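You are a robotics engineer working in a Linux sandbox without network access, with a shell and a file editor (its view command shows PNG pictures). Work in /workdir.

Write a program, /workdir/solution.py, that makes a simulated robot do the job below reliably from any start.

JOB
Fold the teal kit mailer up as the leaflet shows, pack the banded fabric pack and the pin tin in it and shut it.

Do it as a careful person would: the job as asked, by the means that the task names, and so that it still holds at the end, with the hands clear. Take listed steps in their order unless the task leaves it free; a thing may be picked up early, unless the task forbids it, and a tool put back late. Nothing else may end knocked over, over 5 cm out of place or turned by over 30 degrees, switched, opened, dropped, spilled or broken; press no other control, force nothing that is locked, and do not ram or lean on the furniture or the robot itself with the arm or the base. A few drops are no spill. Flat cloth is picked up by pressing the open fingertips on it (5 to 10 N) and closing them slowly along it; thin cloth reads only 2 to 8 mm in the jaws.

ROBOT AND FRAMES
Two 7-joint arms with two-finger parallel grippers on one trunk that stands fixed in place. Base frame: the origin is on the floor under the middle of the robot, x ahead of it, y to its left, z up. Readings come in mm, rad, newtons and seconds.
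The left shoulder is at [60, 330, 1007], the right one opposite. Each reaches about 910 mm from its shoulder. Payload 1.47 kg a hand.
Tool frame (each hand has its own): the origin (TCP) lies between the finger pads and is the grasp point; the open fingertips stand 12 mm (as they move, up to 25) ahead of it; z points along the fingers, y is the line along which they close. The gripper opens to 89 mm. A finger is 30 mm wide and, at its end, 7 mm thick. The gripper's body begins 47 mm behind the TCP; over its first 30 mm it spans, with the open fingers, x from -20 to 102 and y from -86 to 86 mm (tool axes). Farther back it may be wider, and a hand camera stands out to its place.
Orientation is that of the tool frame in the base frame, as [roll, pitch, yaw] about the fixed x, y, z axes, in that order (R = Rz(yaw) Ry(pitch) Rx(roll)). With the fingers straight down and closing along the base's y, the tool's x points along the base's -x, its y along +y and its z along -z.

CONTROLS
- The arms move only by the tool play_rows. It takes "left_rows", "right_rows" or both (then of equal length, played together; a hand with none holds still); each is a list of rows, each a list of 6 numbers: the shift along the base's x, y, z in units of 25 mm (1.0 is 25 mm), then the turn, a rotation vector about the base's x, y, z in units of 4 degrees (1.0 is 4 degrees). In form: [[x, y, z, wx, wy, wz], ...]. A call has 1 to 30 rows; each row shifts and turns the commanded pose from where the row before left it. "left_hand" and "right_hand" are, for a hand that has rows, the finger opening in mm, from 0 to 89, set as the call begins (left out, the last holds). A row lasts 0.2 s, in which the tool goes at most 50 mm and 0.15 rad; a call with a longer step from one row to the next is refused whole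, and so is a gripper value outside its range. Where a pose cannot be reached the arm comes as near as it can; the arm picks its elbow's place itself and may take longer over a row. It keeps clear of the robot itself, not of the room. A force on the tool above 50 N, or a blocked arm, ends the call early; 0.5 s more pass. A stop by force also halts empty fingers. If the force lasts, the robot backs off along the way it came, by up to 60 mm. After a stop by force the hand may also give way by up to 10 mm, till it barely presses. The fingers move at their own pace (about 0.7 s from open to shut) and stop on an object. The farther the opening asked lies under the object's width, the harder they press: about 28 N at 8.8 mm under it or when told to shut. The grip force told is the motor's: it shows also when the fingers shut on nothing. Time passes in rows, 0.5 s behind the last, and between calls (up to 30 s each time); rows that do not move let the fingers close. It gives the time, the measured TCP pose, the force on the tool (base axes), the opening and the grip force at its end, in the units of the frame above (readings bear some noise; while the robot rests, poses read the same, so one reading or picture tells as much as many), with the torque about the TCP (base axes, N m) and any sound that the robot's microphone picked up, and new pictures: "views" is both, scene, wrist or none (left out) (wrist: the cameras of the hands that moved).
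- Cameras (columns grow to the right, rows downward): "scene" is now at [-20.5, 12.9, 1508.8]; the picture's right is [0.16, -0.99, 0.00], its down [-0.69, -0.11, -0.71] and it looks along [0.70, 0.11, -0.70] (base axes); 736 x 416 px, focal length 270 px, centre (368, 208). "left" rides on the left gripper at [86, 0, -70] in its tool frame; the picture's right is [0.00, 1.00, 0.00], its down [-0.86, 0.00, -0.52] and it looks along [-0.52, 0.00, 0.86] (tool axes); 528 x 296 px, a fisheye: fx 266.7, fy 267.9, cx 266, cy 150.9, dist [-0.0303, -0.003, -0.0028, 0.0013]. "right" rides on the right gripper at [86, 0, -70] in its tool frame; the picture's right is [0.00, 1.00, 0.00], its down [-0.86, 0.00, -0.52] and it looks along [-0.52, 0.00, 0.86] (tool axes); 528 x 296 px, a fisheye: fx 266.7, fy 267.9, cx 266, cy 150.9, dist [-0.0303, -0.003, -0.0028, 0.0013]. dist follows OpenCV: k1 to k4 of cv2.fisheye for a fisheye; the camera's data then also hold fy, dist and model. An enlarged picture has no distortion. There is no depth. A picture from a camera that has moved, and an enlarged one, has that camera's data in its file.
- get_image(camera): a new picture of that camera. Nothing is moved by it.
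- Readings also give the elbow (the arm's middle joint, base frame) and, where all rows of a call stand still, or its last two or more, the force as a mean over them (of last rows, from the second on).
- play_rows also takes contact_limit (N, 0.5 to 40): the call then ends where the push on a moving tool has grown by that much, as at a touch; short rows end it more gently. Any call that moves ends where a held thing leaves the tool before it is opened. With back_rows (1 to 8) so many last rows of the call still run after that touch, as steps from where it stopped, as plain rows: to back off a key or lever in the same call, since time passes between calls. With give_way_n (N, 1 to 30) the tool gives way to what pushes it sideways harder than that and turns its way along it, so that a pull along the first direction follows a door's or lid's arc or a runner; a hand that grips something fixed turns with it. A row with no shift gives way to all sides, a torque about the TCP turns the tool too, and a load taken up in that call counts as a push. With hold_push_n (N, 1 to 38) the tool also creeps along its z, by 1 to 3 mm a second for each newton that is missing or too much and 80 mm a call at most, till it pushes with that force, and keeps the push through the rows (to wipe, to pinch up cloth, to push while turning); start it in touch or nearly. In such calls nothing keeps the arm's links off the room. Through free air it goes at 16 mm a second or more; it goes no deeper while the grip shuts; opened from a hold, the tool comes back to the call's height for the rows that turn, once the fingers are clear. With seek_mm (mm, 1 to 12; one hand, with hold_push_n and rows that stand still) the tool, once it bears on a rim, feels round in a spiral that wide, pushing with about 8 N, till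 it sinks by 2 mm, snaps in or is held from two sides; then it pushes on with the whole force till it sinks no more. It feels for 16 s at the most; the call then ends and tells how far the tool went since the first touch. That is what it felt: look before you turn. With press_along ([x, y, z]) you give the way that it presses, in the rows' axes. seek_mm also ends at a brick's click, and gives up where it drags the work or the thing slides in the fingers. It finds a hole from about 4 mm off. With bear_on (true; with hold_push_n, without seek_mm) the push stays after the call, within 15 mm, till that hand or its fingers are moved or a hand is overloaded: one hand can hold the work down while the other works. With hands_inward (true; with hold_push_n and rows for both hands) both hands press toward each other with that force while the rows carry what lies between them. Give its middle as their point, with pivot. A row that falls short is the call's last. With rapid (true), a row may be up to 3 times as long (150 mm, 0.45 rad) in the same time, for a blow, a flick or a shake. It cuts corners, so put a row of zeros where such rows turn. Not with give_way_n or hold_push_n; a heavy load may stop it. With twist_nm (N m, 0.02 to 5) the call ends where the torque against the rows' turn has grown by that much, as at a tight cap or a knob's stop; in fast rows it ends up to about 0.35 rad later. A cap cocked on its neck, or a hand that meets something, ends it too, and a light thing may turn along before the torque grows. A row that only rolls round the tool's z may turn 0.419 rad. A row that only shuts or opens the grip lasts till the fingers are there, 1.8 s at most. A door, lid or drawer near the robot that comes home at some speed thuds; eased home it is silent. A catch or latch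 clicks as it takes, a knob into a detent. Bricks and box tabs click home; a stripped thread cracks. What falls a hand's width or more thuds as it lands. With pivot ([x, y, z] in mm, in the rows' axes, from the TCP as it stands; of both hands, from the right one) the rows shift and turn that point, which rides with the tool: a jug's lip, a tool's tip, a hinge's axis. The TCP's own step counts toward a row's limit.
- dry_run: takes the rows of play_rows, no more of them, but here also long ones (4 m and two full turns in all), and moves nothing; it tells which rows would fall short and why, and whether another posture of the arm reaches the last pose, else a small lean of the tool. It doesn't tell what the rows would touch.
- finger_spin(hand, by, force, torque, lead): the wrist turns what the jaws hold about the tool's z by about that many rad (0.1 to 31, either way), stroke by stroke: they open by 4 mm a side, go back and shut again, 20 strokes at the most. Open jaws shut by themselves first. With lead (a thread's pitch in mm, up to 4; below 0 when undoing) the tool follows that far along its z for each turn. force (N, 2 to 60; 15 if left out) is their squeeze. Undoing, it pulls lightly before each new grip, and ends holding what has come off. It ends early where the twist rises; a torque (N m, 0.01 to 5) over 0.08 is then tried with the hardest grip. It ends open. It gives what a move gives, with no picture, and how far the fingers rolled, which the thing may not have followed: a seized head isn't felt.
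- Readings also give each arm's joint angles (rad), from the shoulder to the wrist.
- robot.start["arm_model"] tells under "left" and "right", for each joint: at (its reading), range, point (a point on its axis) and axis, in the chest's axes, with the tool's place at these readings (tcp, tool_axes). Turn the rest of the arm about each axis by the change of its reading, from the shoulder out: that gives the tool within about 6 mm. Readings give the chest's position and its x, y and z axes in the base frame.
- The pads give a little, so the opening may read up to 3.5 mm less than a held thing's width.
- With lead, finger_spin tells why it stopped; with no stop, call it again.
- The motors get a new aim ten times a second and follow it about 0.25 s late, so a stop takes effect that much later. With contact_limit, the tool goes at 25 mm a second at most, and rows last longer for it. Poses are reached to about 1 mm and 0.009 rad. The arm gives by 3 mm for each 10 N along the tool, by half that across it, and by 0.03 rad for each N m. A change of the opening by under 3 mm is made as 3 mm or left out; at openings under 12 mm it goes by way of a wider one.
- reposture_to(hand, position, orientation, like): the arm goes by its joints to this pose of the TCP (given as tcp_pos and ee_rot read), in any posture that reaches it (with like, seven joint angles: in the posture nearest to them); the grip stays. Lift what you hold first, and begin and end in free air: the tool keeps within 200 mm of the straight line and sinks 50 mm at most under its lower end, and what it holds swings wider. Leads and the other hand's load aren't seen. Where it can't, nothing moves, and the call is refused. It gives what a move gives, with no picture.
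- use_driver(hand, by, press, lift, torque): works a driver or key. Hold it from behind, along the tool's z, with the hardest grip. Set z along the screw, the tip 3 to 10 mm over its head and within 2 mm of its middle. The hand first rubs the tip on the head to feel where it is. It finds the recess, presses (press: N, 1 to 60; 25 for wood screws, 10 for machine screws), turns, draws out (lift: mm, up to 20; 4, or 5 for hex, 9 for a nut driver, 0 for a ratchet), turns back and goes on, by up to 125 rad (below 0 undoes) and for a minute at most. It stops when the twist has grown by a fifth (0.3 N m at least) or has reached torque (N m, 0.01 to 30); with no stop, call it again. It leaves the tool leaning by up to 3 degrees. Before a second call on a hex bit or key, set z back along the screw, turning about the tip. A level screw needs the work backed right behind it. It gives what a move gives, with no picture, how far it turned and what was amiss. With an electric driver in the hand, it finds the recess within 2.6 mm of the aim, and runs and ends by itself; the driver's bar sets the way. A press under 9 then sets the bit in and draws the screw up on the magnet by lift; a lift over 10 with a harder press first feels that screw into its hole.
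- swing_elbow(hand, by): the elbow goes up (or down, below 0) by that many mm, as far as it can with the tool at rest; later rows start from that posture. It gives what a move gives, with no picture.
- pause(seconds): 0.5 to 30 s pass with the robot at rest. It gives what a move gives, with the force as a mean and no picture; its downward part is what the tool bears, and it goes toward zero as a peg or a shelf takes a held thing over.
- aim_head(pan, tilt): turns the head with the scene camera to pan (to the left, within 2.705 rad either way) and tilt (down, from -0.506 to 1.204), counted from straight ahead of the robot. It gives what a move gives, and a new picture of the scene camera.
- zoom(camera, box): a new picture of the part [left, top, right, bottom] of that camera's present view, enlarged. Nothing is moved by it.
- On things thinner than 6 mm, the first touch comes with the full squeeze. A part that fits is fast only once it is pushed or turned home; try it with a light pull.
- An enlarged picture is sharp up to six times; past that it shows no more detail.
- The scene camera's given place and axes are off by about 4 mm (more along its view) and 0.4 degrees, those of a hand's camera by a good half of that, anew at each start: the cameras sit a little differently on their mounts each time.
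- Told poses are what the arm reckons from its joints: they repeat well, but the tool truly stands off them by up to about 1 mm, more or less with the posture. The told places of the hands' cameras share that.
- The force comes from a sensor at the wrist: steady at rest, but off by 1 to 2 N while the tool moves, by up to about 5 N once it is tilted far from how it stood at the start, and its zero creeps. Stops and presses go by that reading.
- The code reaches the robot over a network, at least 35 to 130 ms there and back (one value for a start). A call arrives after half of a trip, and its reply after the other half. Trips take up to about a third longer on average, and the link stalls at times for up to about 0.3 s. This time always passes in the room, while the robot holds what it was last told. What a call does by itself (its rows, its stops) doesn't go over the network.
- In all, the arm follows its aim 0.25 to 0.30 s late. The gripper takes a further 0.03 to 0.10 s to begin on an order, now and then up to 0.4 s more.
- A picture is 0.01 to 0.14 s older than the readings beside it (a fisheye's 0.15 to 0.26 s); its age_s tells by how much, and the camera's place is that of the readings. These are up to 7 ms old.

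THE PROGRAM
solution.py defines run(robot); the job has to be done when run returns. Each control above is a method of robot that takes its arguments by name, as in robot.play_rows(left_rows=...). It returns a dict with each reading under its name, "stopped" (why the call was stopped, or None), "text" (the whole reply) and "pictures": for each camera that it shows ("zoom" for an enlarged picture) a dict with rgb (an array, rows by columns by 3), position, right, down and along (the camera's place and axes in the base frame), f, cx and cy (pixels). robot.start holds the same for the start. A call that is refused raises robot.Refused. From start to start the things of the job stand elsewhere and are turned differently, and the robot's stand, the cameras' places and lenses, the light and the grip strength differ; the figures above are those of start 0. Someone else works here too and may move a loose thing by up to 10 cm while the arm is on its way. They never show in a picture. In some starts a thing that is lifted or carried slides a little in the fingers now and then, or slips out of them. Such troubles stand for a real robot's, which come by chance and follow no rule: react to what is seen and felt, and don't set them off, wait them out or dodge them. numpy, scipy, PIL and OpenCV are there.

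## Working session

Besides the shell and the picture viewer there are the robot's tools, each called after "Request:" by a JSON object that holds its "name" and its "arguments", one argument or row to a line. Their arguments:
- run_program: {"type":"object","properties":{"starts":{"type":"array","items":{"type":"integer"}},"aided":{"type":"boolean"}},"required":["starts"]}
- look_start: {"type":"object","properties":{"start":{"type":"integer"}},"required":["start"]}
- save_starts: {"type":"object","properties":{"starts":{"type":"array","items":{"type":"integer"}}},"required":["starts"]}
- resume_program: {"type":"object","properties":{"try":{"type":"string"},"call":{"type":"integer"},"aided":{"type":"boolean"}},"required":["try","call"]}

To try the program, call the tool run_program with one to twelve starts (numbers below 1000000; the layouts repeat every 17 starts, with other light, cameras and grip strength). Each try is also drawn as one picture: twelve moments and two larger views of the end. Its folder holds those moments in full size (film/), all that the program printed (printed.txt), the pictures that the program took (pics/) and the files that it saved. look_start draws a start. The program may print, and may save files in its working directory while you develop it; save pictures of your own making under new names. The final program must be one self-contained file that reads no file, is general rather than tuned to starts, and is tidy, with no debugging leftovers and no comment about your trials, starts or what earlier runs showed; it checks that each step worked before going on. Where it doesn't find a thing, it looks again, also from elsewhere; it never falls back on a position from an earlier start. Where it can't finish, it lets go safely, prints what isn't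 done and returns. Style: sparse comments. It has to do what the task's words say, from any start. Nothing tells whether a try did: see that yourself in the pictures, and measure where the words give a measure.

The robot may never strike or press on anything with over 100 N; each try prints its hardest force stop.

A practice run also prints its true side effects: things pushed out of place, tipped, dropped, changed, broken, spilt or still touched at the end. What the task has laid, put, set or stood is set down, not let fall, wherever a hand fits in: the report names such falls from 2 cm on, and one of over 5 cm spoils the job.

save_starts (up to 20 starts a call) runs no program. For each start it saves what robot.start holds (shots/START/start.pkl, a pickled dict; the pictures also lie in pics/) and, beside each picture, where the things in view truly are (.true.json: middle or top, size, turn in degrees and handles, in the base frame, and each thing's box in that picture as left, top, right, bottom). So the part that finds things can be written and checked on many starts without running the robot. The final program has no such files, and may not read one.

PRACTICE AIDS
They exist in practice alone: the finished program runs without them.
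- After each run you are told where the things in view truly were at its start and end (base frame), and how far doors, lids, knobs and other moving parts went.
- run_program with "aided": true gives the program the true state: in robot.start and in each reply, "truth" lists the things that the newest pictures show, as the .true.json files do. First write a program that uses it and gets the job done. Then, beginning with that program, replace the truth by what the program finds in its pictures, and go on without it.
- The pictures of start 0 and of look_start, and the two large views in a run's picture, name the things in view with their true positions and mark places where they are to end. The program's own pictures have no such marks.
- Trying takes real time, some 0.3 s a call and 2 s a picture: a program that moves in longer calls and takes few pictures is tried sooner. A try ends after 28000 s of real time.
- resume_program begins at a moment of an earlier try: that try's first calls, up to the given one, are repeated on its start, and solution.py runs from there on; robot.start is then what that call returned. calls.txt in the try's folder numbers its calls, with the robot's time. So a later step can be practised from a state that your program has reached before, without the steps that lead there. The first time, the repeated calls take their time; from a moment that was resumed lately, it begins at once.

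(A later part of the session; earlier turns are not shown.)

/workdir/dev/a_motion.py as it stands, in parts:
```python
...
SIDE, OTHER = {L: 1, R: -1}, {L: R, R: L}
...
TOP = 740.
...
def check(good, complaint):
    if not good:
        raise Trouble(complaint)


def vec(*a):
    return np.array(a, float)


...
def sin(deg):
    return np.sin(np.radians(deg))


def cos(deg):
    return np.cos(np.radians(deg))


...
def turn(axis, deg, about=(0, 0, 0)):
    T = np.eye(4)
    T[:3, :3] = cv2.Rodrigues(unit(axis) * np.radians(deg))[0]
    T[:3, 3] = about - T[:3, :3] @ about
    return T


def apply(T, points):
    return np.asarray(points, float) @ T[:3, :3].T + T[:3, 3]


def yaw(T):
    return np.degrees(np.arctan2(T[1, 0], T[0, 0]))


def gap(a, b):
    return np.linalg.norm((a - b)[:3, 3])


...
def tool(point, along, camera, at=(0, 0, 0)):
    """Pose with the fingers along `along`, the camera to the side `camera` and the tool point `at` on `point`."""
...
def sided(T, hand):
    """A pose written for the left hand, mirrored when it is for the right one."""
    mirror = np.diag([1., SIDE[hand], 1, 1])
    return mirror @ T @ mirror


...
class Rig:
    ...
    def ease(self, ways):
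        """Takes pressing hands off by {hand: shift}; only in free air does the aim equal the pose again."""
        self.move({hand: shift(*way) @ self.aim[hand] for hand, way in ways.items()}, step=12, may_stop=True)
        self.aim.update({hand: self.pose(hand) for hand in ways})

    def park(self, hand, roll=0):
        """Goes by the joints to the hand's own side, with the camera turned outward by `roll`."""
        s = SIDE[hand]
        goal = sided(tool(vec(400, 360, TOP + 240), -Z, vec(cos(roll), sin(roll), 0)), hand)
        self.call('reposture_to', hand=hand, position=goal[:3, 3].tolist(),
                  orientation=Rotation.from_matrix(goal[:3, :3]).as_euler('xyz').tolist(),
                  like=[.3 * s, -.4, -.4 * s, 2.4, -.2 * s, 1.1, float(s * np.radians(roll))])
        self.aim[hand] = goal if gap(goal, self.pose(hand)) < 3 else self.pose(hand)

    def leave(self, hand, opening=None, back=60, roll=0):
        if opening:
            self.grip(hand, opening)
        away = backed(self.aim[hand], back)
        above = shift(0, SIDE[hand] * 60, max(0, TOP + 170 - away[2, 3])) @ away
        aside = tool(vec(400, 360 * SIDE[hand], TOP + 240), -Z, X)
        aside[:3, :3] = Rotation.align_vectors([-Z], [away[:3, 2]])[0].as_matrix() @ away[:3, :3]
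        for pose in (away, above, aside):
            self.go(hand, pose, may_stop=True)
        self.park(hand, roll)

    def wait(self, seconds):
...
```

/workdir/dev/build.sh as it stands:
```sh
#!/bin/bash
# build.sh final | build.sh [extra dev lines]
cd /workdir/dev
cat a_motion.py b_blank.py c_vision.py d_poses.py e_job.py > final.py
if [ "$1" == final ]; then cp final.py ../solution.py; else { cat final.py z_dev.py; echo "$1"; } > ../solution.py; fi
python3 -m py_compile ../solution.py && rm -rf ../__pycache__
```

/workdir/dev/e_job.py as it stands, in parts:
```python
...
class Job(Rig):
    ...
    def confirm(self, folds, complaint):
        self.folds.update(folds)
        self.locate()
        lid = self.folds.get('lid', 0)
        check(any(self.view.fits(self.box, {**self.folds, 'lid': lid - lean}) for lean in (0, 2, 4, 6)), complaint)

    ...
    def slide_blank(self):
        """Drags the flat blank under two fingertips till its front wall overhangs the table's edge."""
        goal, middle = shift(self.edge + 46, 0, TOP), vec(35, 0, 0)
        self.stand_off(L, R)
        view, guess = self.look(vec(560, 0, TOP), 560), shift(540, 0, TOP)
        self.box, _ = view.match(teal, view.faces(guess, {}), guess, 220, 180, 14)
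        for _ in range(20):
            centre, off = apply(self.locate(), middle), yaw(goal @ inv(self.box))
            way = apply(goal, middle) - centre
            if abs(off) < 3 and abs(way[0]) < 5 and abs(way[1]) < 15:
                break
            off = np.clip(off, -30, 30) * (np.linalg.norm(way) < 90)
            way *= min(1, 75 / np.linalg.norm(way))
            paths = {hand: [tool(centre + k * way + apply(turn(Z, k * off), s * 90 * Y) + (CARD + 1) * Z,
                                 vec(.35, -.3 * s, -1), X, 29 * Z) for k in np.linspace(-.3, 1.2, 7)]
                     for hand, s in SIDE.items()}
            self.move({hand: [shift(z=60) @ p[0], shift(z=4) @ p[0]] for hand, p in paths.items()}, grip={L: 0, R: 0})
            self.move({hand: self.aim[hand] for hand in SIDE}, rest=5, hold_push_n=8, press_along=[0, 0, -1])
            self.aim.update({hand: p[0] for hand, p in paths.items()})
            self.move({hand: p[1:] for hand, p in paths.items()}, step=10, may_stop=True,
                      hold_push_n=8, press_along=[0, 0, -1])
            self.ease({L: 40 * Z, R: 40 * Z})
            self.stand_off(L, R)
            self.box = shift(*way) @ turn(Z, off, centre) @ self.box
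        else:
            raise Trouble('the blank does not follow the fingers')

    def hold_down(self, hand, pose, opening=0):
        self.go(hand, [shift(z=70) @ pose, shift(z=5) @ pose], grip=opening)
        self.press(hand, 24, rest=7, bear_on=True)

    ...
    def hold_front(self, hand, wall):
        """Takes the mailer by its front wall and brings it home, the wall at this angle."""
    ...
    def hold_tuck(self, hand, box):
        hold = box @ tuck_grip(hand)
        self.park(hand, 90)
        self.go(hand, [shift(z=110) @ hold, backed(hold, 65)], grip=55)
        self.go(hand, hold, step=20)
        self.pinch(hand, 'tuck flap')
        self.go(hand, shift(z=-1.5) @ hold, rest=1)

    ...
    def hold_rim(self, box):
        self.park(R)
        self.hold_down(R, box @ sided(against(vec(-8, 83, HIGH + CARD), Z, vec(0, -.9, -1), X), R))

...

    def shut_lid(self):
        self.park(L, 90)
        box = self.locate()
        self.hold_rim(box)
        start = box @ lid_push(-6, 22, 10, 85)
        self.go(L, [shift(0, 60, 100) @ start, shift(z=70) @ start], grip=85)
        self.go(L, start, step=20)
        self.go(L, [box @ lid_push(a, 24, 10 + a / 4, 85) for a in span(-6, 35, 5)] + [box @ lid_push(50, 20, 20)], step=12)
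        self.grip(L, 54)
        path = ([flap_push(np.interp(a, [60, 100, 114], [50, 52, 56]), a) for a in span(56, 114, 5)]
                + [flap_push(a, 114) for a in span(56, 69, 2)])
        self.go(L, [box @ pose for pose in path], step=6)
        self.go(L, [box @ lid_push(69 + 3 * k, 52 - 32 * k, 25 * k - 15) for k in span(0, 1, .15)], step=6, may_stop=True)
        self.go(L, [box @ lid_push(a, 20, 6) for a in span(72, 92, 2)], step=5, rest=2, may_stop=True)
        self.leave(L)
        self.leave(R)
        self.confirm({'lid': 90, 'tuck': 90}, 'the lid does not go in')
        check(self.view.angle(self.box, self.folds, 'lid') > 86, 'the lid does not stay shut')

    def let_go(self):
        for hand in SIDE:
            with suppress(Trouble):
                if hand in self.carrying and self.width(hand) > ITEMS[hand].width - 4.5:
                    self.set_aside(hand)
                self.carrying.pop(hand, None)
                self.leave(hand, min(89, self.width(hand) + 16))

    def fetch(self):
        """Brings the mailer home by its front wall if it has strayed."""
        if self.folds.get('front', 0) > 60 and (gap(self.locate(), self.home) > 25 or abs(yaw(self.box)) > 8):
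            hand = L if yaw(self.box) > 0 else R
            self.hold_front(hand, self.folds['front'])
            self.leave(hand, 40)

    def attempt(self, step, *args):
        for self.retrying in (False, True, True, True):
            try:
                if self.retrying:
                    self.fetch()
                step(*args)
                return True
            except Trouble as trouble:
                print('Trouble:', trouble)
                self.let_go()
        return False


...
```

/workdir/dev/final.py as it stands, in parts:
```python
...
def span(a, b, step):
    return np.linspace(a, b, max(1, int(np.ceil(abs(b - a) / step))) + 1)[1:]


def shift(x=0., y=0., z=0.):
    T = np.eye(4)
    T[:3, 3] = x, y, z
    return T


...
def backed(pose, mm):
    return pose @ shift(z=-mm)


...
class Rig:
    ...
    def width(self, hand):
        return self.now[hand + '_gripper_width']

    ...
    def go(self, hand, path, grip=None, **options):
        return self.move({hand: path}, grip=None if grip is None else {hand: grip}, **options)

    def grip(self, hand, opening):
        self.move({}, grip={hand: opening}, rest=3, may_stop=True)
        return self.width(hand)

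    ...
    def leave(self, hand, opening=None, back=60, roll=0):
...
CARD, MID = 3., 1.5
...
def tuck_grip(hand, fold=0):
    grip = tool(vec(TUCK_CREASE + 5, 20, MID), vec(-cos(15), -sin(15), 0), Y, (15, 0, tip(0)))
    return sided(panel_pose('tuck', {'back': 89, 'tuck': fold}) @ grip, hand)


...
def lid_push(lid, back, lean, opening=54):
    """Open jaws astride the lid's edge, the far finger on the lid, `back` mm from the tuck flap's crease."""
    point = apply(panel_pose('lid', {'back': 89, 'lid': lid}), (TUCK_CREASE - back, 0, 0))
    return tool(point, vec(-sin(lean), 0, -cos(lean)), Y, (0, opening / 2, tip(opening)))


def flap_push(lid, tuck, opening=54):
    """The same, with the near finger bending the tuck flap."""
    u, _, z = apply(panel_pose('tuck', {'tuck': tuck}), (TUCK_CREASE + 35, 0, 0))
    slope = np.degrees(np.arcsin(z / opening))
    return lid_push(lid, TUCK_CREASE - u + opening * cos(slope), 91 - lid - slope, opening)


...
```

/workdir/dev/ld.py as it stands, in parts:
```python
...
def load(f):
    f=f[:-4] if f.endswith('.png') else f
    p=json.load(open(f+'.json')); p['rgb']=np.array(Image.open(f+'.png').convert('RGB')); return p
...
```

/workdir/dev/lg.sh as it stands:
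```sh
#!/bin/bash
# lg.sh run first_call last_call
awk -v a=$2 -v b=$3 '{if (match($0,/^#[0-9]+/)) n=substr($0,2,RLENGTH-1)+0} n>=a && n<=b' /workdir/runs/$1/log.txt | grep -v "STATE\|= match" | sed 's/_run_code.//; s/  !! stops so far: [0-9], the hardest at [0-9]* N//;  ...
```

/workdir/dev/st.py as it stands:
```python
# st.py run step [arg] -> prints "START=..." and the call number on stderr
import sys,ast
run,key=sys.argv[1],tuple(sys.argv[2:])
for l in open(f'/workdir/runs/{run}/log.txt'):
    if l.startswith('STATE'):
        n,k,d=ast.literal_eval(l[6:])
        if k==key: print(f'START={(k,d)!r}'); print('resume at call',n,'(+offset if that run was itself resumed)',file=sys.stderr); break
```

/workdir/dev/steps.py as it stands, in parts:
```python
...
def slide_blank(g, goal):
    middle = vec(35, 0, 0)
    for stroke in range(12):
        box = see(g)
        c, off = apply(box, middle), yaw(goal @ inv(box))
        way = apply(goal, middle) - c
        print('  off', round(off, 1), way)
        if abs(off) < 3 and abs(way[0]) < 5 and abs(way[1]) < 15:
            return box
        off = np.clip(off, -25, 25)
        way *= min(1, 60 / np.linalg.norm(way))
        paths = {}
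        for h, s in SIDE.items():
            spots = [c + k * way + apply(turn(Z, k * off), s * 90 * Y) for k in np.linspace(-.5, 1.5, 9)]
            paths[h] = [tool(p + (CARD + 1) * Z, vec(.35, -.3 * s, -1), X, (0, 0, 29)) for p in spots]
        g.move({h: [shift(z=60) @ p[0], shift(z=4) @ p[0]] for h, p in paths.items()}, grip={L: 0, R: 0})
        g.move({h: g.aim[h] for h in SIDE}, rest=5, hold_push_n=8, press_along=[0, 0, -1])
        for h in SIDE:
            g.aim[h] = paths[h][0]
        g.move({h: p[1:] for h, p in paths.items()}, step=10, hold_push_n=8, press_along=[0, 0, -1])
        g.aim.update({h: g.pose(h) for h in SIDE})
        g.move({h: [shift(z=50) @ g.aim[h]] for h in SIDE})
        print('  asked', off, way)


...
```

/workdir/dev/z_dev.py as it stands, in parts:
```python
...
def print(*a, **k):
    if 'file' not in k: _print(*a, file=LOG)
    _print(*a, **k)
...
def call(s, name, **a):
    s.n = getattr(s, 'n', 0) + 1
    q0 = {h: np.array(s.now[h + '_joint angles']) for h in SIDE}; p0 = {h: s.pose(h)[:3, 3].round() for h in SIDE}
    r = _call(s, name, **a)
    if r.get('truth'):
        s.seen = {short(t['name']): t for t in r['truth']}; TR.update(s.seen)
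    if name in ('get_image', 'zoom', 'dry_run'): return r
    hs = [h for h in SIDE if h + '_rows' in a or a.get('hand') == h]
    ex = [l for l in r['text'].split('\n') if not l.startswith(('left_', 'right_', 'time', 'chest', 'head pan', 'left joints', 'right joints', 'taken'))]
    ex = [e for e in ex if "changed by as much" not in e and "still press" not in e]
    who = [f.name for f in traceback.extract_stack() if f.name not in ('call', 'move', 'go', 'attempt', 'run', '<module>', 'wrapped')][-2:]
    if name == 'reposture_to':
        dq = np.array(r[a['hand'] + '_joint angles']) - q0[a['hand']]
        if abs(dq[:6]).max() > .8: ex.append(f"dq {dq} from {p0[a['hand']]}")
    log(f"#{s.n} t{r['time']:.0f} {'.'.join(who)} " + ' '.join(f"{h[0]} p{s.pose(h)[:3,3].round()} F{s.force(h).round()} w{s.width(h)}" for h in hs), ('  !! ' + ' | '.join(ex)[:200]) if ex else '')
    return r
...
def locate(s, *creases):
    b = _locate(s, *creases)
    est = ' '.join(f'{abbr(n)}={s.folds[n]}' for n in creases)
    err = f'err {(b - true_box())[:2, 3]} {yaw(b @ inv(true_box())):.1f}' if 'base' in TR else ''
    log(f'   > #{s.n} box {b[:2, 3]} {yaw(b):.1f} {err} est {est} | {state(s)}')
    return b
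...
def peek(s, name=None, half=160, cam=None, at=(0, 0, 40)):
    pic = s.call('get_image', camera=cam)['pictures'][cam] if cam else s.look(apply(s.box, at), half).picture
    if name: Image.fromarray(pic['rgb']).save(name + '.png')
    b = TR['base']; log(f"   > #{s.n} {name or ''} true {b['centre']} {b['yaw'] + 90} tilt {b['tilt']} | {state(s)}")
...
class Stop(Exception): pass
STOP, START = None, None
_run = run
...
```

```bash
cd /workdir/runs; for r in 052_start14 052_start2; do echo $r; awk '/^==/{h=$3$4} /dq /{print h, $0}' $r/log.txt | sed 's/p\[.*!!//; s/stops so far[^|]*|//' | cut -c1-150; done; grep -h "out of reach" 052_*/log.txt | cut -c1-260
```

```text
052_start14
set_aside('right',) #26 t46 pick.park r  dq [ 2.1 -1.  -0.9 -0.2 -1.1  0.8 -0.2] from [ 340. -470. 1000.]
set_aside('right',) #41 t68 leave.park r  dq [-1.9  1.   1.2  0.1  1.1 -0.7  1. ] from [ 402. -360.  980.]
fold_front() #105 t233 fold_front.park l  dq [ 3.  -1.6 -2.6 -0.1  0.3 -0.1  0.1] from [ 339.  470. 1001.]
fold_front() #124 t303 leave.park r  dq [-2.2  0.4  1.5  0.4 -2.2  2.6  2. ] from [ 400. -360.  981.]
raise_back() #127 t310 hold_front.park r  dq [-1.1 -0.6  0.7 -0.1  0.7  0.4  0.9] from [ 401. -359.  980.]
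raise_back() #158 t379 leave.park r  dq [ 1.2  0.7 -0.8  0.1 -0.8 -0.5 -0.9] from [ 400. -360.  980.]
crease_back() #161 t383 crease_back.park r  dq [-1.1 -0.6  0.8 -0.1  0.7  0.4  0.9] from [ 399. -360.  981.]
crease_back() #178 t449 leave.park r  dq [ 1.1  0.6 -0.7  0.1 -0.7 -0.4 -0.9] from [ 400. -360.  980.]
fold_ears('right',) #180 t454 fold_ears.park r  dq [ 1.8 -0.8 -1.2 -0.1 -1.   0.6 -2.9] from [ 400. -360.  980.]
fold_ears('right',) #200 t499 leave.park r  dq [-1.7  0.7  1.2  0.1  1.  -0.5  2.2] from [ 399. -360.  980.]
fold_ears('left',) #208 t510 hold_front.park r  dq [-1.1 -0.6  0.8 -0.1  0.7  0.4  0.9] from [ 400. -360.  980.]
roll_side('left',) #291 t666 leave.park l  dq [-0.8  0.4  0.6  0.   0.5 -0.2  1.1] from [399. 360. 980.]
lift_side('right',) #297 t678 lift_side.park r  dq [ 3.1 -0.5 -1.9 -0.1 -1.9  0.5 -1.5] from [ 400. -360.  980.]
roll_side('right',) #320 t724 roll_side.park r  dq [-2.   1.1  1.1  0.1  1.2 -0.9  0.6] from [ 399. -361.  980.]
roll_side('right',) #327 t735 roll_side.park r  dq [ 2.  -1.1 -1.1 -0.1 -1.2  0.9 -0.6] from [ 400. -360.  980.]
fold_wing('left',) #401 t866 hold_tuck.park r  dq [-3.1  0.5  1.9  0.1  1.9 -0.5  1.4] from [ 400. -360.  980.]
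fold_wing('right',) #421 t911 fold_wing.park r  dq [ 1.1  0.6 -0.8  0.1 -0.7 -0.4 -0.9] from [ 400. -361.  980.]
fold_tuck() #458 t990 leave.park l  dq [-2.7 -1.   2.3 -0.5  0.5  1.4 -0.9] from [434. 122. 979.]
052_start2
calibrate() #2 t7 calibrate.park r  dq [-2.   0.3  1.3  0.3  0.8 -0.3  2.1] from [ 445. -234. 1014.]
set_aside('right',) #26 t48 pick.park r  dq [ 2.1 -1.  -0.9 -0.2 -1.1  0.8 -0.2] from [ 340. -470. 1000.]
set_aside('right',) #41 t70 leave.park r  dq [-1.9  1.   1.2  0.1  1.2 -0.8  1. ] from [ 400. -360.  980.]
fold_front() #63 t124 fold_front.park l  dq [ 1.2  0.2 -0.4 -0.1 -0.7 -0.1  1. ] from [ 339.  470. 1000.]
fold_front() #64 t128 fold_front.park r  dq [ 2.3 -1.7 -2.  -0.1  0.7 -0.1 -0.2] from [ 340. -470. 1000.]
fold_front() #82 t197 leave.park r  dq [-2.2  0.4  1.5  0.4 -2.2  2.6  2. ] from [ 400. -360.  980.]
raise_back() #85 t204 hold_front.park r  dq [-1.1 -0.6  0.8 -0.1  0.7  0.4  0.9] from [ 400. -360.  980.]
raise_back() #116 t272 leave.park r  dq [ 1.2  0.7 -0.8  0.1 -0.8 -0.5 -0.9] from [ 399. -360.  981.]
crease_back() #119 t276 crease_back.park r  dq [-1.1 -0.6  0.8 -0.1  0.7  0.4  0.9] from [ 400. -360.  980.]
crease_back() #136 t341 leave.park r  dq [ 1.1  0.6 -0.8  0.1 -0.7 -0.4 -0.9] from [ 400. -360.  981.]
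fold_ears('right',) #138 t346 fold_ears.park r  dq [ 1.8 -0.8 -1.2 -0.1 -1.1  0.6 -2.9] from [ 400. -360.  980.]
fold_ears('right',) #158 t389 leave.park r  dq [-1.7  0.7  1.2  0.1  1.  -0.5  2.2] from [ 400. -360.  980.]
fold_ears('left',) #166 t402 hold_front.park r  dq [-1.1 -0.6  0.8 -0.1  0.7  0.4  0.9] from [ 400. -360.  980.]
roll_side('left',) #249 t559 leave.park l  dq [-0.8  0.4  0.6  0.   0.5 -0.2  1.1] from [400. 359. 981.]
lift_side('right',) #255 t570 lift_side.park r  dq [ 3.1 -0.5 -1.9 -0.1 -1.9  0.5 -1.5] from [ 400. -360.  980.]
roll_side('right',) #278 t614 roll_side.park r  dq [-2.   1.1  1.1  0.1  1.2 -0.9  0.6] from [ 400. -360.  980.]
roll_side('right',) #285 t626 roll_side.park r  dq [ 2.  -1.1 -1.1 -0.1 -1.2  0.9 -0.6] from [ 400. -360.  980.]
pack('right',) #355 t743 leave.park r  dq [-2.   1.1  1.2  0.1  1.2 -0.8  1.1] from [ 401. -360.  980.]
pack('right',) #358 t748 pick.park r  dq [ 2.  -1.1 -1.2 -0.1 -1.2  0.9 -0.4] from [ 400. -360.  980.]
fold_wing('left',) #383 t787 hold_tuck.park r  dq [-3.1  0.5  1.9  0.1  1.9 -0.5  1.4] from [ 400. -360.  980.]
fold_wing('right',) #403 t831 fold_wing.park r  dq [ 1.1  0.6 -0.8  0.1 -0.7 -0.4 -0.9] from [ 400. -360.  980.]
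fold_tuck() #440 t910 leave.park l  dq [-2.7 -1.   2.3 -0.5  0.5  1.4 -0.9] from [432. 121. 979.]
#457 t986 fold_tuck.leave l p[434. 122. 979.] F[ 0. -0.  0.] w30.0   !! left hand out of reach, approached as far as the arm can: row 1 (row 1: joint 1 at its end (1 is at the shoulder); short by 7.0 mm and 0.035 rad)
#439 t906 fold_tuck.leave l p[432. 121. 979.] F[-0. -0.  1.] w30.0   !! left hand out of reach, approached as far as the arm can: row 1 (row 1: joint 1 at its end (1 is at the shoulder); short by 7.0 mm and 0.035 rad)
#427 t893 fold_tuck.leave l p[437. 126. 979.] F[1. 0. 0.] w30.0   !! left hand out of reach, approached as far as the arm can: row 1 (row 1: joint 1 at its end (1 is at the shoulder); short by 5.0 mm and 0.017 rad) | stops so far: 1, the hardest at 50 N
#452 t911 fold_tuck.leave l p[436. 120. 979.] F[-1.  1.  1.] w30.0   !! left hand out of reach, approached as far as the arm can: row 1 (row 1: joint 1 at its end (1 is at the shoulder); short by 7.0 mm and 0.035 rad)
```

```bash
cd /workdir/dev; sed -n 1,136p lib.py | grep -n "class Arm" -A45; python3 -c "
import pickle;d=pickle.load(open('/workdir/shots/0/start.pkl','rb'))
for j in d['arm_model']['left']['joints'] if 'joints' in d['arm_model']['left'] else [d['arm_model']['left']]: print(j)
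"
```

```text
93:class Arm:
94-    def __init__(s, start, h, model=None):
95-        m = (model or start['arm_model'])[h]; s.h = h
96-        s.at = np.array(m['at']); s.lim = np.array(m['range']); s.c = np.array(start['chest position'])
97-        s.pt = np.array(m['point'])+s.c; s.ax = np.array([unit(a) for a in m['axis']])
98-        s.tcp = np.array(m['tcp'])+s.c; s.M = np.array(m['tool_axes']).T
99-        k = 1 if h == L else -1
100-        s.home = V(0.6*k, 0.0, -0.3*k, 1.9, 0, 1.2, 0)
101-    def fk(s, q):
102-        A, t = np.eye(3), np.zeros(3); P, X = [], []
103-        for i in range(7):
104-            P.append(A@s.pt[i]+t); X.append(A@s.ax[i])
105-            E = expm(s.ax[i], q[i]-s.at[i]); t = t+A@(s.pt[i]-E@s.pt[i]); A = A@E
106-        return A@s.tcp+t, A@s.M, np.array(P), np.array(X)
107-    def ik(s, p, M, q, pull=0.0, home=None, n=80):
108-        q = np.array(q, float); home = s.home if home is None else home
109-        for it in range(n):
110-            t, A, P, X = s.fk(q)
111-            e = np.r_[(p-t)/300, Rot.from_matrix(M@A.T).as_rotvec()]
112-            err = np.linalg.norm(e)
113-            if err < 1e-4 and (pull == 0 or it > n-10): break
114-            J = np.vstack([np.cross(X, t-P).T/300, X.T])
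115-            Ji = J.T@np.linalg.inv(J@J.T+1e-4*np.eye(6))
116-            d = Ji@e
117-            if it < n-10: d += pull*(np.eye(7)-Ji@J)@((home-q)*V(1,1,1,0,1,.3,.1))
118-            q = np.clip(q+d*min(1, .3/np.abs(d).max()), s.lim[:,0]+.03, s.lim[:,1]-.03)
119-        return q, err
120-    def best(s, p, M, home=None):
121-        home = s.home if home is None else home
122-        c = []
123-        for j7 in (0, 2, -2):
124-            q = home.copy(); q[6] = j7
125-            q, e = s.ik(p, M, q, .3, home); c.append((e*100+np.linalg.norm((q-home)*V(1,1,1,0,1,.3,.3)), e, q))
126-        c.sort(key=lambda a: a[0]); return c[0][2], c[0][1]
127-def goto(b, h, p, M):
128-    q, e = Arm(b.robot.start, h).best(np.asarray(p), M)
129-    b.repose(h, p, M, q); print('    want', np.round(q,2).tolist(), 'got', b.r[h+'_joint angles'])
130-Bot.goto = goto
131-def fl(a): return [float(x) for x in a]
132-def press(b, h, n, d=(0,0,-1), still=6, **kw):
133-    r = b.go(**{h: b.cmd[h]}, still=still, hold_push_n=n, press_along=fl(d), **kw); b.cmd[h] = b.pose(h); return r
134-Bot.press = press
135-def tipz(w): return float(np.interp(w, [0,20,40,60,75,89], [24.6,25,24.1,21,17.2,12]))
136-def at(P, M, off): return (np.asarray(P)-M@np.asarray(off,float), M)
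{'at': [0.97459, -0.39846, -0.69935, 2.19318, -0.26407, 1.27043, -2.74628], 'range': [[-3.05433, 3.05433], [-2.02458, 2.05949], [-3.05433, 3.05433], [-0.05236, 3.15905], [-3.05433, 3.05433], [-1.65806, 3.10669], [-3.05433, 3.05433]], 'point': [[60.0, 330.0, 0.0], [60.0, 330.0, 0.0], [-3.8, 424.1, 270.1], [44.9, 412.4, 285.6], [375.1, 296.7, 255.7], [375.1, 296.7, 255.7], [445.2, 267.4, 158.6]], 'axis': [[0.0, 0.0, -1.0], [0.8275, 0.5615, 0.0], [0.2179, -0.321, -0.9217], [0.3, 0.9207, -0.2498], [-0.8816, 0.3676, 0.2961], [0.3847, 0.923, -0.0004], [0.0005, 0.0003, 1.0]], 'slides': [False, False, False, False, False, False, False], 'tcp': [445.1, 267.4, 8.8], 'tool_axes': [[-1.0, -0.0003, 0.0005], [-0.0003, 1.0, -0.0003], [-0.0005, -0.0003, -1.0]]}
```

```bash
cd /workdir/dev; python3 - <<'EOF'
s=open('z_dev.py').read()
s=s.replace("""w{s.width(h)}" for h in hs)""","""w{s.width(h)}" + (f" q{np.array(s.now[h + '_joint angles'])} e{np.array(s.now[h + '_elbow']).round()}" if JOINTS else '') for h in hs)""")
s=s.replace("STOP, START = None, None","STOP, START, JOINTS = None, None, False")
open('z_dev.py','w').write(s)
EOF
python3 st.py 052_start14 fold_tuck > /tmp/s14.txt; cat > /tmp/x.txt <<'EOF'
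JOINTS=True
def fold_tuck(self):
        box = self.locate()
        self.hold_tuck(L, box)
        self.hold_rim(box)
        for a in span(0, 106, 15): self.go(L, box @ shift(z=-2) @ tuck_grip(L, a), step=15)
        self.go(L, [box @ shift(z=-1) @ tuck_grip(L, a) for a in span(106, 58, 8)], step=25)
        self.leave(L, 30, 90, roll=90)
        raise Stop
Job.fold_tuck=fold_tuck
EOF
./build.sh "$(cat /tmp/s14.txt /tmp/x.txt)"
```

```text
resume at call 442 (+offset if that run was itself resumed)
```

Request:
{"name": "resume_program", "arguments": {
  "try": "052_start14",
  "call": 442,
  "aided": true
}}

```text
start 14: the program ran to its end; ended at 993 s after 24 calls; force stops 0; side effects: kit box right side is still touched; kit box right roll is still touched; picture: runs/053_start14/film.png
truly, at the start (base frame, mm): teal kit mailer middle [645.0, 36.0, 741.0], turned 138.0 degrees; banded fabric pack middle [549.0, 347.0, 749.0], turned 62.0 degrees; teal kit mailer inside top [642.0, 33.0, 743.0], turned 138.0 degrees; pin tin middle [623.0, -282.0, 749.0], turned -79.0 degrees; teal kit mailer right inner wall middle [505.0, 163.0, 741.0], turned to 0.0 degrees (shut 90.0, open 0.0); teal kit mailer right wall top middle [530.0, 140.0, 741.0], turned to 0.0 degrees (shut 90.0, open 0.0); teal kit mailer right outer wall middle [556.0, 116.0, 741.0], turned to -0.0 degrees (shut 90.0, open 0.0); teal kit mailer right back ear middle [505.0, 46.0, 741.0], turned to 0.0 degrees (shut 90.0, open 0.0); teal kit mailer right front ear middle [622.0, 174.0, 741.0], turned to -0.0 degrees (shut 90.0, open 0.0); teal kit mailer right lid wing middle [453.0, -26.0, 741.0], turned to 0.0 degrees (shut 90.0, open 0.0); teal kit mailer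 back wall middle [585.0, -29.0, 741.0], turned to -0.0 degrees (shut 90.0, open 0.0); teal kit mailer front wall middle [704.0, 101.0, 741.0], turned to 0.0 degrees (shut 90.0, open 0.0)
truly, at the end (base frame, mm): teal kit mailer middle [482.0, -1.0, 741.0], turned -92.0 degrees; banded fabric pack middle [486.0, 30.0, 752.0], turned -1.0 degrees; teal kit mailer inside top [486.0, -1.0, 743.0], turned -92.0 degrees; pin tin middle [479.0, -37.0, 752.0], turned -2.0 degrees; teal kit mailer right wall top middle [479.0, -85.0, 804.0], turned to 92.9 degrees (shut 90.0, open 0.0); teal kit mailer right outer wall middle [479.0, -89.0, 773.0], turned to 90.4 degrees (shut 90.0, open 0.0); teal kit mailer right inner wall middle [479.0, -82.0, 773.0], turned to 86.4 degrees (shut 90.0, open 0.0); teal kit mailer right front ear middle [447.0, -85.0, 772.0], turned to 90.0 degrees (shut 90.0, open 0.0); teal kit mailer right lid wing middle [512.0, -76.0, 859.0], turned to 98.1 degrees (shut 90.0, open 0.0); teal kit mailer right back ear middle [511.0, -87.0, 772.0], turned to 90.0 degrees (shut 90.0, open 0.0); teal kit mailer front wall middle [425.0, 1.0, 773.0], turned to 89.5 degrees (shut 90.0, open 0.0); teal kit mailer lid middle [537.0, -3.0, 859.0], turned to 1.5 degrees (shut 90.0, open 0.0); teal kit mailer back wall middle [538.0, -3.0, 773.0], turned to 89.5 degrees (shut 90.0, open 0.0); teal kit mailer tuck flap middle [514.0, -2.0, 931.0], turned to 52.4 degrees (shut 90.0, open 0.0); teal kit mailer left lid wing middle [517.0, 72.0, 859.0], turned to 98.0 degrees (shut 90.0, open 0.0); teal kit mailer left wall top middle [484.0, 84.0, 805.0], turned to 89.4 degrees (shut 90.0, open 0.0)
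truly, parts that move: teal kit mailer right inner wall turns from 90 (shut) to 0 (open) degrees: 0 at the start, 0 to 110.2 on the way, 86.4 at the end; teal kit mailer right wall top turns from 90 (shut) to 0 (open) degrees: 0 at the start, -0.6 to 99.6 on the way, 92.9 at the end; teal kit mailer right outer wall turns from 90 (shut) to 0 (open) degrees: -0 at the start, -0.1 to 90.4 on the way, 90.4 at the end; teal kit mailer right back ear turns from 90 (shut) to 0 (open) degrees: 0 at the start, -41.5 to 159.3 on the way, 90 at the end; teal kit mailer right front ear turns from 90 (shut) to 0 (open) degrees: -0 at the start, -7.3 to 157.8 on the way, 90 at the end; teal kit mailer right lid wing turns from 90 (shut) to 0 (open) degrees: 0 at the start, 0 to 164.7 on the way, 98.1 at the end; teal kit mailer back wall turns from 90 (shut) to 0 (open) degrees: -0 at the start, -0.2 to 151.2 on the way, 89.5 at the end; teal kit mailer front wall turns from 90 (shut) to 0 (open) degrees: 0 at the start, 0 to 138.4 on the way, 89.5 at the end
```

```bash
cd /workdir/dev; ./lg.sh 053_start14 1 30 200
```

```text
#3 t957 hold_tuck.park l p[401 359 980] F[0 0 0] w55.2 q[0.3 -0.5 -0.3 2.4 -0.2 1.2 1.6] e[-20 372 1291] 
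#4 t960 fold_tuck.hold_tuck l p[539 26 1010] F[0 0 0] w55.2 q[0.5 0.2 0 1.7 0.3 1.2 1.9] e[163 274 1281] 
#5 t962 fold_tuck.hold_tuck l p[537 9 947] F[0 0 0] w55.2 q[0.5 0.3 0 1.8 0.3 1 1.9] e[176 263 1273] 
#6 t964 pinch.grip l p[537 9 947] F[0 0 0] w2.8 q[0.5 0.3 0 1.8 0.3 1 1.9] e[176 263 1273] 
#7 t965 fold_tuck.hold_tuck l p[537 9 947] F[0 0 2] w2.8 q[0.5 0.3 0 1.8 0.3 1 1.9] e[176 263 1273] 
#8 t966 hold_rim.park r p[400 -360 980] F[0 0 0] w0.0 q[-0.4 -0.5 0.2 2.4 0.1 1.2 -0.2] e[-16 -289 1292] 
#9 t968 hold_rim.hold_down r p[467 -99 833] F[0 0 0] w0.0 q[0 0.2 0.3 2.4 1.2 0.7 -0.6] e[161 -315 1287] 
#10 t970 hold_down.press r p[466 -99 825] F[-8 -3 24] w0.0 q[0 0.2 0.3 2.4 1.2 0.7 -0.7] e[168 -316 1284] 
#11 t971 fold_tuck l p[529 10 946] F[-1 0 3] w2.8 q[0.6 0.1 0 2 0.2 0.7 1.9] e[140 278 1289] 
#12 t972 fold_tuck l p[522 10 944] F[-2 -1 4] w3.2 q[0.7 0.1 0 2.2 0 0.3 2.1] e[118 289 1296] 
#13 t973 fold_tuck l p[515 11 940] F[-1 0 3] w3.2 q[0.7 0.1 -0.2 2.3 -0.9 0.1 2.9] e[116 294 1297] 
#14 t976 fold_tuck l p[512 11 936] F[-2 3 7] w3.2 q[2 0.4 -1.4 2.5 -0.1 -0.4 2.3] e[55 191 1270] 
#15 t977 fold_tuck l p[507 12 929] F[-2 1 6] w2.8 q[1.9 0.7 -1.3 2.6 0.1 -0.7 2.4] e[30 119 1215] 
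#16 t978 fold_tuck l p[504 12 922] F[-1 0 6] w2.8 q[1.9 1 -1.1 2.6 0.4 -0.9 2.5] e[14 66 1136] 
#17 t979 fold_tuck l p[504 12 914] F[-1 -1 4] w2.8 q[1.9 1.3 -1 2.5 0.7 -1 2.5] e[5 40 1045] 
#18 t980 fold_tuck l p[505 12 906] F[0 -1 3] w2.8 q[1.9 1.6 -1 2.3 1.1 -1 2.4] e[11 40 964] 
#19 t983 fold_tuck l p[509 12 933] F[0 3 5] w3.2 q[2 0.5 -1.3 2.6 0 -0.5 2.4] e[43 163 1253] 
#20 t985 leave.grip l p[508 12 934] F[0 0 0] w30.0 q[2 0.5 -1.3 2.6 0 -0.5 2.3] e[43 163 1253] 
#21 t987 fold_tuck.leave l p[437 36 979] F[0 0 0] w30.0 q[2.8 0.5 -2 2.8 0.1 -0.3 2.2] e[-45 236 1269] 
#22 t988 fold_tuck.leave l p[437 96 979] F[0 0 0] w30.0 q[3 0.5 -2.3 2.9 0.1 -0.4 2.1] e[-39 275 1282] 
#23 t989 fold_tuck.leave l p[433 123 978] F[0 0 0] w30.0 q[3.1 0.5 -2.7 2.9 -0.7 -0.2 2.6] e[-50 300 1282] !! left hand out of reach, approached as far as the arm can: row 1 (row 1: joint 1 at its end
#24 t993 leave.park l p[400 359 980] F[0 0 0] w30.0 q[0.3 -0.5 -0.4 2.4 -0.2 1.2 1.6] e[-21 377 1290] !! dq [-2.7 -1 2.3 -0.5 0.5 1.4 -0.9] from [433 123 978]
```

```bash
cd /workdir/dev; cat > /tmp/x.txt <<'EOF'
JOINTS=True
def fold_tuck(self):
        box = self.locate()
        self.hold_tuck(L, box)
        self.hold_rim(box)
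        self.go(L, [box @ shift(z=-2) @ tuck_grip(L, a) for a in span(0, 106, 5)], step=15, rest=3)
        self.go(L, [box @ shift(z=-1) @ tuck_grip(L, a) for a in span(106, 52, 8)], step=25)
        self.grip(L, 24)
        self.go(L, backed(self.aim[L], 70))
        self.go(L, shift(z=60) @ self.aim[L])
        self.go(L, shift(z=130) @ box @ tuck_grip(L, 30))
        self.go(L, shift(z=130) @ box @ tuck_grip(L))
        self.leave(L, back=0, roll=90)
        self.peek()
        raise Stop
Job.fold_tuck=fold_tuck
EOF
./build.sh "$(cat /tmp/s14.txt /tmp/x.txt)"
```

```text
(no output)
```

Request:
{"name": "resume_program", "arguments": {
  "try": "052_start14",
  "call": 442,
  "aided": true
}}

```text
start 14: the program ran to its end; ended at 996 s after 22 calls; force stops 0; side effects: kit box right side is still touched; kit box right roll is still touched; picture: runs/054_start14/film.png
truly, at the start (base frame, mm): teal kit mailer middle [645.0, 36.0, 741.0], turned 138.0 degrees; banded fabric pack middle [549.0, 347.0, 749.0], turned 62.0 degrees; teal kit mailer inside top [642.0, 33.0, 743.0], turned 138.0 degrees; pin tin middle [623.0, -282.0, 749.0], turned -79.0 degrees; teal kit mailer right inner wall middle [505.0, 163.0, 741.0], turned to 0.0 degrees (shut 90.0, open 0.0); teal kit mailer right wall top middle [530.0, 140.0, 741.0], turned to 0.0 degrees (shut 90.0, open 0.0); teal kit mailer right outer wall middle [556.0, 116.0, 741.0], turned to -0.0 degrees (shut 90.0, open 0.0); teal kit mailer right back ear middle [505.0, 46.0, 741.0], turned to 0.0 degrees (shut 90.0, open 0.0); teal kit mailer right front ear middle [622.0, 174.0, 741.0], turned to -0.0 degrees (shut 90.0, open 0.0); teal kit mailer right lid wing middle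 [453.0, -26.0, 741.0], turned to 0.0 degrees (shut 90.0, open 0.0); teal kit mailer back wall middle [585.0, -29.0, 741.0], turned to -0.0 degrees (shut 90.0, open 0.0); teal kit mailer front wall middle [704.0, 101.0, 741.0], turned to 0.0 degrees (shut 90.0, open 0.0)
truly, at the end (base frame, mm): teal kit mailer middle [482.0, -1.0, 741.0], turned -92.0 degrees; banded fabric pack middle [487.0, 30.0, 752.0], turned -1.0 degrees; teal kit mailer inside top [486.0, -1.0, 743.0], turned -92.0 degrees; pin tin middle [479.0, -37.0, 752.0], turned -3.0 degrees; teal kit mailer right wall top middle [479.0, -85.0, 804.0], turned to 92.9 degrees (shut 90.0, open 0.0); teal kit mailer right outer wall middle [479.0, -89.0, 773.0], turned to 90.4 degrees (shut 90.0, open 0.0); teal kit mailer right inner wall middle [479.0, -82.0, 773.0], turned to 86.4 degrees (shut 90.0, open 0.0); teal kit mailer right front ear middle [448.0, -85.0, 772.0], turned to 90.0 degrees (shut 90.0, open 0.0); teal kit mailer right lid wing middle [513.0, -76.0, 860.0], turned to 98.1 degrees (shut 90.0, open 0.0); teal kit mailer front wall middle [425.0, 1.0, 773.0], turned to 89.6 degrees (shut 90.0, open 0.0); teal kit mailer lid middle [538.0, -3.0, 859.0], turned to 1.2 degrees (shut 90.0, open 0.0); teal kit mailer back wall middle [539.0, -3.0, 773.0], turned to 89.5 degrees (shut 90.0, open 0.0); teal kit mailer tuck flap middle [516.0, -2.0, 932.0], turned to 50.6 degrees (shut 90.0, open 0.0); teal kit mailer left lid wing middle [518.0, 72.0, 860.0], turned to 98.0 degrees (shut 90.0, open 0.0); teal kit mailer left wall top middle [485.0, 84.0, 805.0], turned to 89.4 degrees (shut 90.0, open 0.0); teal kit mailer left inner wall middle [484.0, 80.0, 774.0], turned to 90.0 degrees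 (shut 90.0, open 0.0)
truly, parts that move: teal kit mailer right inner wall turns from 90 (shut) to 0 (open) degrees: 0 at the start, 0 to 86.5 on the way, 86.4 at the end; teal kit mailer right wall top turns from 90 (shut) to 0 (open) degrees: 0 at the start, 0 to 92.9 on the way, 92.9 at the end; teal kit mailer right outer wall turns from 90 (shut) to 0 (open) degrees: -0 at the start, -0 to 90.4 on the way, 90.4 at the end; teal kit mailer right back ear turns from 90 (shut) to 0 (open) degrees: 0 at the start, 0 to 0 on the way, 0 at the end; teal kit mailer right front ear turns from 90 (shut) to 0 (open) degrees: -0 at the start, -0 to 90 on the way, 90 at the end; teal kit mailer right lid wing turns from 90 (shut) to 0 (open) degrees: 0 at the start, 0 to 98.1 on the way, 98.1 at the end; teal kit mailer back wall turns from 90 (shut) to 0 (open) degrees: -0 at the start, -0 to 89.9 on the way, 89.5 at the end; teal kit mailer front wall turns from 90 (shut) to 0 (open) degrees: 0 at the start, 0 to 89.6 on the way, 89.6 at the end
```

```bash
cd /workdir/dev; ./lg.sh 054_start14 10 30 200
```

```text
#10 t970 hold_down.press r p[467 -99 825] F[-8 -4 23] w0.0 q[0 0.2 0.3 2.4 1.2 0.7 -0.7] e[168 -316 1284] 
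#11 t976 fold_tuck l p[505 12 906] F[-1 2 2] w3.2 q[1.9 1.6 -1 2.3 1.1 -1.1 2.4] e[17 38 971] 
#12 t980 fold_tuck l p[512 11 936] F[0 4 5] w2.8 q[2 0.4 -1.4 2.5 -0.1 -0.4 2.3] e[56 195 1272] 
#13 t982 fold_tuck.grip l p[512 11 936] F[0 0 0] w24.0 q[2 0.4 -1.4 2.5 -0.1 -0.4 2.3] e[56 195 1272] 
#14 t983 fold_tuck l p[459 30 976] F[0 0 0] w24.0 q[2.7 0.4 -2 2.7 0.1 -0.2 2.2] e[-10 248 1284] 
#15 t984 fold_tuck l p[460 30 1036] F[0 0 0] w24.0 q[3 0.5 -2.3 2.6 0.1 0 2.1] e[-36 280 1284] 
#16 t986 fold_tuck l p[520 11 1073] F[0 0 0] w24.0 q[2.9 0.2 -2.3 2.1 0.2 0.6 2 ] e[55 288 1302] 
#17 t988 fold_tuck l p[537 10 1078] F[0 -1 0] w24.0 q[2.8 -0.4 -2.1 1.5 -0.1 1.3 2.2] e[204 330 1267] 
#18 t989 fold_tuck.leave l p[537 10 1077] F[0 0 0] w24.0 q[2.8 -0.4 -2.1 1.5 -0.1 1.3 2.2] e[205 330 1267] 
#19 t990 fold_tuck.leave l p[537 70 1077] F[0 0 0] w24.0 q[2.6 -0.3 -2 1.6 0 1.3 2.1] e[173 345 1282] 
#20 t992 fold_tuck.leave l p[399 360 981] F[0 0 0] w24.0 q[2.3 0.6 -2.5 2.4 0.3 1.2 1.1] e[-1 223 1278] 
#21 t996 leave.park l p[400 360 980] F[0 0 0] w24.0 q[0.3 -0.5 -0.4 2.4 -0.2 1.2 1.6] e[-21 377 1290] !! dq [-2 -1 2.2 0 -0.5 0 0.5] from [399 360 981]
 > #22 true [482.0, -1.0, 741.0] -2.0 tilt 0 | bac=90 fro=90 linn=90 ltop=89 lwin=98 rinn=86 rtop=93 rwin=98 tuc=51
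```

```bash
cd /workdir/dev; ./lg.sh 052_start3 44 75 260 | cut -c1-260; ./lg.sh 052_start14 44 105 200 | grep "box\|!!"
```

```text
#45 t78 slide_blank l p[613 86 775] F[0 0 0] w0.0 r p[613 -109 774] F[0 0 -1] w0.0 
#46 t80 slide_blank l p[613 86 769] F[-3 0 8] w0.0 r p[613 -109 770] F[-2 -1 8] w0.0 
#47 t83 slide_blank l p[504 95 769] F[3 1 7] w0.0 r p[506 -100 770] F[3 0 7] w0.0 
#48 t84 slide_blank.ease l p[501 95 805] F[0 0 0] w0.0 r p[500 -101 805] F[0 0 0] w0.0 
#49 t87 slide_blank.stand_off l p[340 470 999] F[0 0 0] w0.0 r p[340 -470 1000] F[0 0 0] w0.0 
 > #50 box [488.4 26.5] -50.3 err [-0.6 -0.5] 0.7 est | 
#51 t92 slide_blank l p[527 96 774] F[0 0 0] w0.0 r p[498 -97 775] F[0 0 0] w0.0 
#52 t94 slide_blank l p[527 97 769] F[-2 2 8] w0.0 r p[498 -97 770] F[-2 -2 8] w0.0 
#53 t98 slide_blank l p[414 81 770] F[4 1 8] w0.0 r p[515 -79 770] F[-1 0 7] w0.0 
#54 t99 slide_blank.ease l p[409 81 804] F[1 0 0] w0.0 r p[514 -80 806] F[0 0 0] w0.0 
#55 t103 slide_blank.stand_off l p[340 470 1000] F[0 0 0] w0.0 r p[340 -470 1001] F[0 0 0] w0.0 
 > #56 box [467 29.1] -36.6 err [-1 0.1] 0.4 est | 
#57 t108 slide_blank l p[506 108 774] F[0 0 0] w0.0 r p[477 -86 774] F[0 0 0] w0.0 
#58 t110 slide_blank l p[506 108 769] F[-3 1 8] w0.0 r p[477 -86 770] F[-2 -1 8] w0.0 
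#59 t111 slide_blank l p[482 106 770] F[0 1 2] w0.0 r p[503 -91 771] F[1 1 2] w0.0 | stopped in row 6 (right hand): the force on the tool passed its limit at 50 N (the readings are from after the stop)
#60 t113 slide_blank.ease l p[481 105 810] F[0 0 0] w0.0 r p[502 -91 810] F[0 0 0] w0.0 
#61 t116 slide_blank.stand_off l p[340 470 999] F[0 0 0] w0.0 r p[340 -470 999] F[0 0 0] w0.0 
 > #62 box [465.1 23 ] -26.4 err [-0.9 0 ] 0.6 est | 
#63 t121 slide_blank l p[506 107 774] F[0 0 0] w0.0 r p[481 -87 775] F[0 0 0] w0.0 
#64 t123 slide_blank l p[506 107 769] F[-3 2 8] w0.0 r p[481 -88 770] F[-2 -2 7] w0.0 
#65 t126 slide_blank l p[420 84 769] F[3 2 7] w0.0 r p[513 -86 769] F[0 -1 8] w0.0 
#66 t127 slide_blank.ease l p[416 84 804] F[0 0 0] w0.0 r p[511 -86 806] F[0 0 0] w0.0 
#67 t131 slide_blank.stand_off l p[340 470 1000] F[0 0 0] w0.0 r p[341 -470 1001] F[0 0 0] w0.0 
 > #68 box [447.1 10.2] -3.9 err [-0.9 -0.8] 0.1 est | 
#69 t136 slide_blank l p[477 108 775] F[0 0 0] w0.0 r p[473 -87 774] F[0 0 0] w0.0 
#70 t138 slide_blank l p[477 108 769] F[-2 2 8] w0.0 r p[473 -87 770] F[-3 -2 7] w0.0 
#71 t140 slide_blank l p[464 98 770] F[2 3 7] w0.0 r p[476 -96 769] F[-1 3 8] w0.8 
#72 t141 slide_blank.ease l p[459 96 804] F[0 0 0] w0.0 r p[474 -98 805] F[0 0 0] w0.0 
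#73 t145 slide_blank.stand_off l p[341 470 1000] F[0 0 0] w0.0 r p[340 -470 1000] F[0 0 0] w0.0 
 > #74 box [443.5 2.5] -0.6 err [-0.5 -0.5] 0.4 est | 
== #74 fold_front ()
#75 t151 fold_front.park l p[400 360 980] F[0 0 0] w0.0 | dq [3 -1.6 -2.6 -0.1 0.4 -0.1 0.1] from [341 470 1000]
 > #50 box [554.2 30.3] -133.9 err [0.2 0.3] 0.1 est | 
 > #56 box [529 40.5] -126.3 err [-1 0.5] -0.3 est | 
 > #62 box [510.5 42.8] -111.7 err [-0.5 0.8] 0.3 est | 
 > #68 box [487.4 45.7] -91.7 err [-0.6 0.7] 0.3 est | 
 > #74 box [485.8 43.1] -78.0 err [-0.2 1.1] 0.0 est | 
 > #80 box [475 41.4] -62.6 err [-1 0.4] 0.4 est | 
 > #86 box [468.4 34.5] -45.8 err [-0.6 0.5] 0.2 est | 
 > #92 box [459 24.6] -26.6 err [-1 0.6] 0.4 est | 
 > #98 box [446.6 8.8] -3.5 err [-0.4 0.8] -0.5 est | 
 > #104 box [444 0.7] -0.2 err [-1 0.7] -0.2 est | 
#105 t233 fold_front.park l p[400 360 980] F[0 0 0] w0.0 !! dq [3 -1.6 -2.6 -0.1 0.3 -0.1 0.1] from [339 470 1001]
```

```bash
cd /workdir/dev; python3 - <<'EOF'
s=open('a_motion.py').read()
s=s.replace("""    def park(self, hand, roll=0):""","""    def park(self, hand, roll=0, high=240):""")
s=s.replace("""goal = sided(tool(vec(400, 360, TOP + 240), -Z, vec(cos(roll), sin(roll), 0)), hand)""","""goal = sided(tool(vec(400, 360, TOP + high), -Z, vec(cos(roll), sin(roll), 0)), hand)""")
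s=s.replace("""        for pose in (away, above, aside):
            self.go(hand, pose, may_stop=True)
        self.park(hand, roll)
""","""        stuck = [self.go(hand, pose, may_stop=True) for pose in (away, above, aside)][-1]
        if stuck:
            self.go(hand, shift(z=TOP + 380 - self.aim[hand][2, 3]) @ self.aim[hand], may_stop=True)
            self.park(hand, roll, 380)
        self.park(hand, roll)
""")
open('a_motion.py','w').write(s)
s=open('e_job.py').read()
s=s.replace("""        self.go(L, [box @ shift(z=-1) @ tuck_grip(L, a) for a in span(106, 58, 8)], step=25)
        self.leave(L, 30, 90, roll=90)
""","""        self.go(L, [box @ shift(z=-1) @ tuck_grip(L, a) for a in span(106, 54, 8)], step=25)
        self.grip(L, 26)
        # Up and forward again, or the elbow ends behind the shoulder.
        away = backed(self.aim[L], 72)
        self.go(L, [away, shift(z=60) @ away, shift(z=130) @ box @ tuck_grip(L)], may_stop=True)
        self.leave(L, back=0, roll=90)
""")
s=s.replace("""        if self.folds.get('front', 0) > 60 and (gap""","""        if 'front' in self.folds and 'tuck' not in self.folds and self.folds['front'] > 60 and (gap""") if 0 else s
old=s[s.index("    def fetch(self):"):s.index("    def attempt(self")]
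new='''    def fetch(self):
        """Brings the mailer home by its front wall if it has strayed."""
        if self.folds.get('front', 0) < 60 or 'tuck' in self.folds:
            return
        if gap(self.locate(), self.home) > 25 or abs(yaw(self.box)) > 8:
            hand = L if yaw(self.box) > 0 else R
            self.hold_front(hand, self.folds['front'])
            self.leave(hand, 40)

'''
s=s.replace(old,new)
old=s[s.index("    def shut_lid(self):"):s.index("    def let_go(self):")]
new='''    def steer_lid(self, box):
        """Swings the lid down between open jaws that bend the tuck flap in behind the front wall."""
        self.hold_rim(box)
        start = box @ lid_push(-6, 22, 10, 85)
        self.go(L, [shift(0, 60, 100) @ start, shift(z=70) @ start], grip=85)
        self.go(L, start, step=20)
        self.go(L, [box @ lid_push(a, 24, 10 + a / 4, 85) for a in span(-6, 35, 5)] + [box @ lid_push(50, 20, 20)], step=12)
        self.grip(L, 54)
        path = ([flap_push(np.interp(a, [60, 100, 114], [50, 52, 56]), a) for a in span(56, 114, 5)]
                + [flap_push(a, 114) for a in span(56, 69, 2)])
        self.go(L, [box @ pose for pose in path], step=6)
        self.go(L, [box @ lid_push(69 + 3 * k, 52 - 32 * k, 25 * k - 15) for k in span(0, 1, .15)], step=6, may_stop=True)
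        self.go(L, [box @ lid_push(a, 20, 6) for a in span(72, 92, 2)], step=5, rest=2, may_stop=True)

    def shut_lid(self):
        self.park(L, 90)
        box = self.locate()
        if self.retrying and 68 < self.folds.get('lid', 0) < 95:
            self.hold_down(L, box @ lid_push(self.folds['lid'], 16, 0, 0))
            self.ease({L: 50 * Z})
        else:
            self.steer_lid(box)
        self.leave(L)
        self.leave(R)
        self.folds.update(lid=90, tuck=90)
        self.locate('lid')
        check(self.folds['lid'] > 86, 'the lid does not stay shut')
        self.confirm({'lid': 90}, 'the flaps do not go in')

'''
s=s.replace(old,new)
s=s.replace("""            paths = {hand: [tool(centre + k * way + apply(turn(Z, k * off), s * 90 * Y) + (CARD + 1) * Z,
                                 vec(.35, -.3 * s, -1), X, 29 * Z) for k in np.linspace(-.3, 1.2, 7)]
                     for hand, s in SIDE.items()}
""","""            paths = {}
            for hand, s in SIDE.items():
                points = [centre + k * way + apply(turn(Z, k * off), s * 90 * Y) for k in np.linspace(-.3, 1.2, 7)]
                trailing = vec(.35 if points[-1][0] < points[0][0] else -.15, -.3 * s, -1)
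                paths[hand] = [tool(point + (CARD + 1) * Z, trailing, X, 29 * Z) for point in points]
""")
open('e_job.py','w').write(s)
EOF
./build.sh "STOP='fold_front'"
```

```text
(no output)
```

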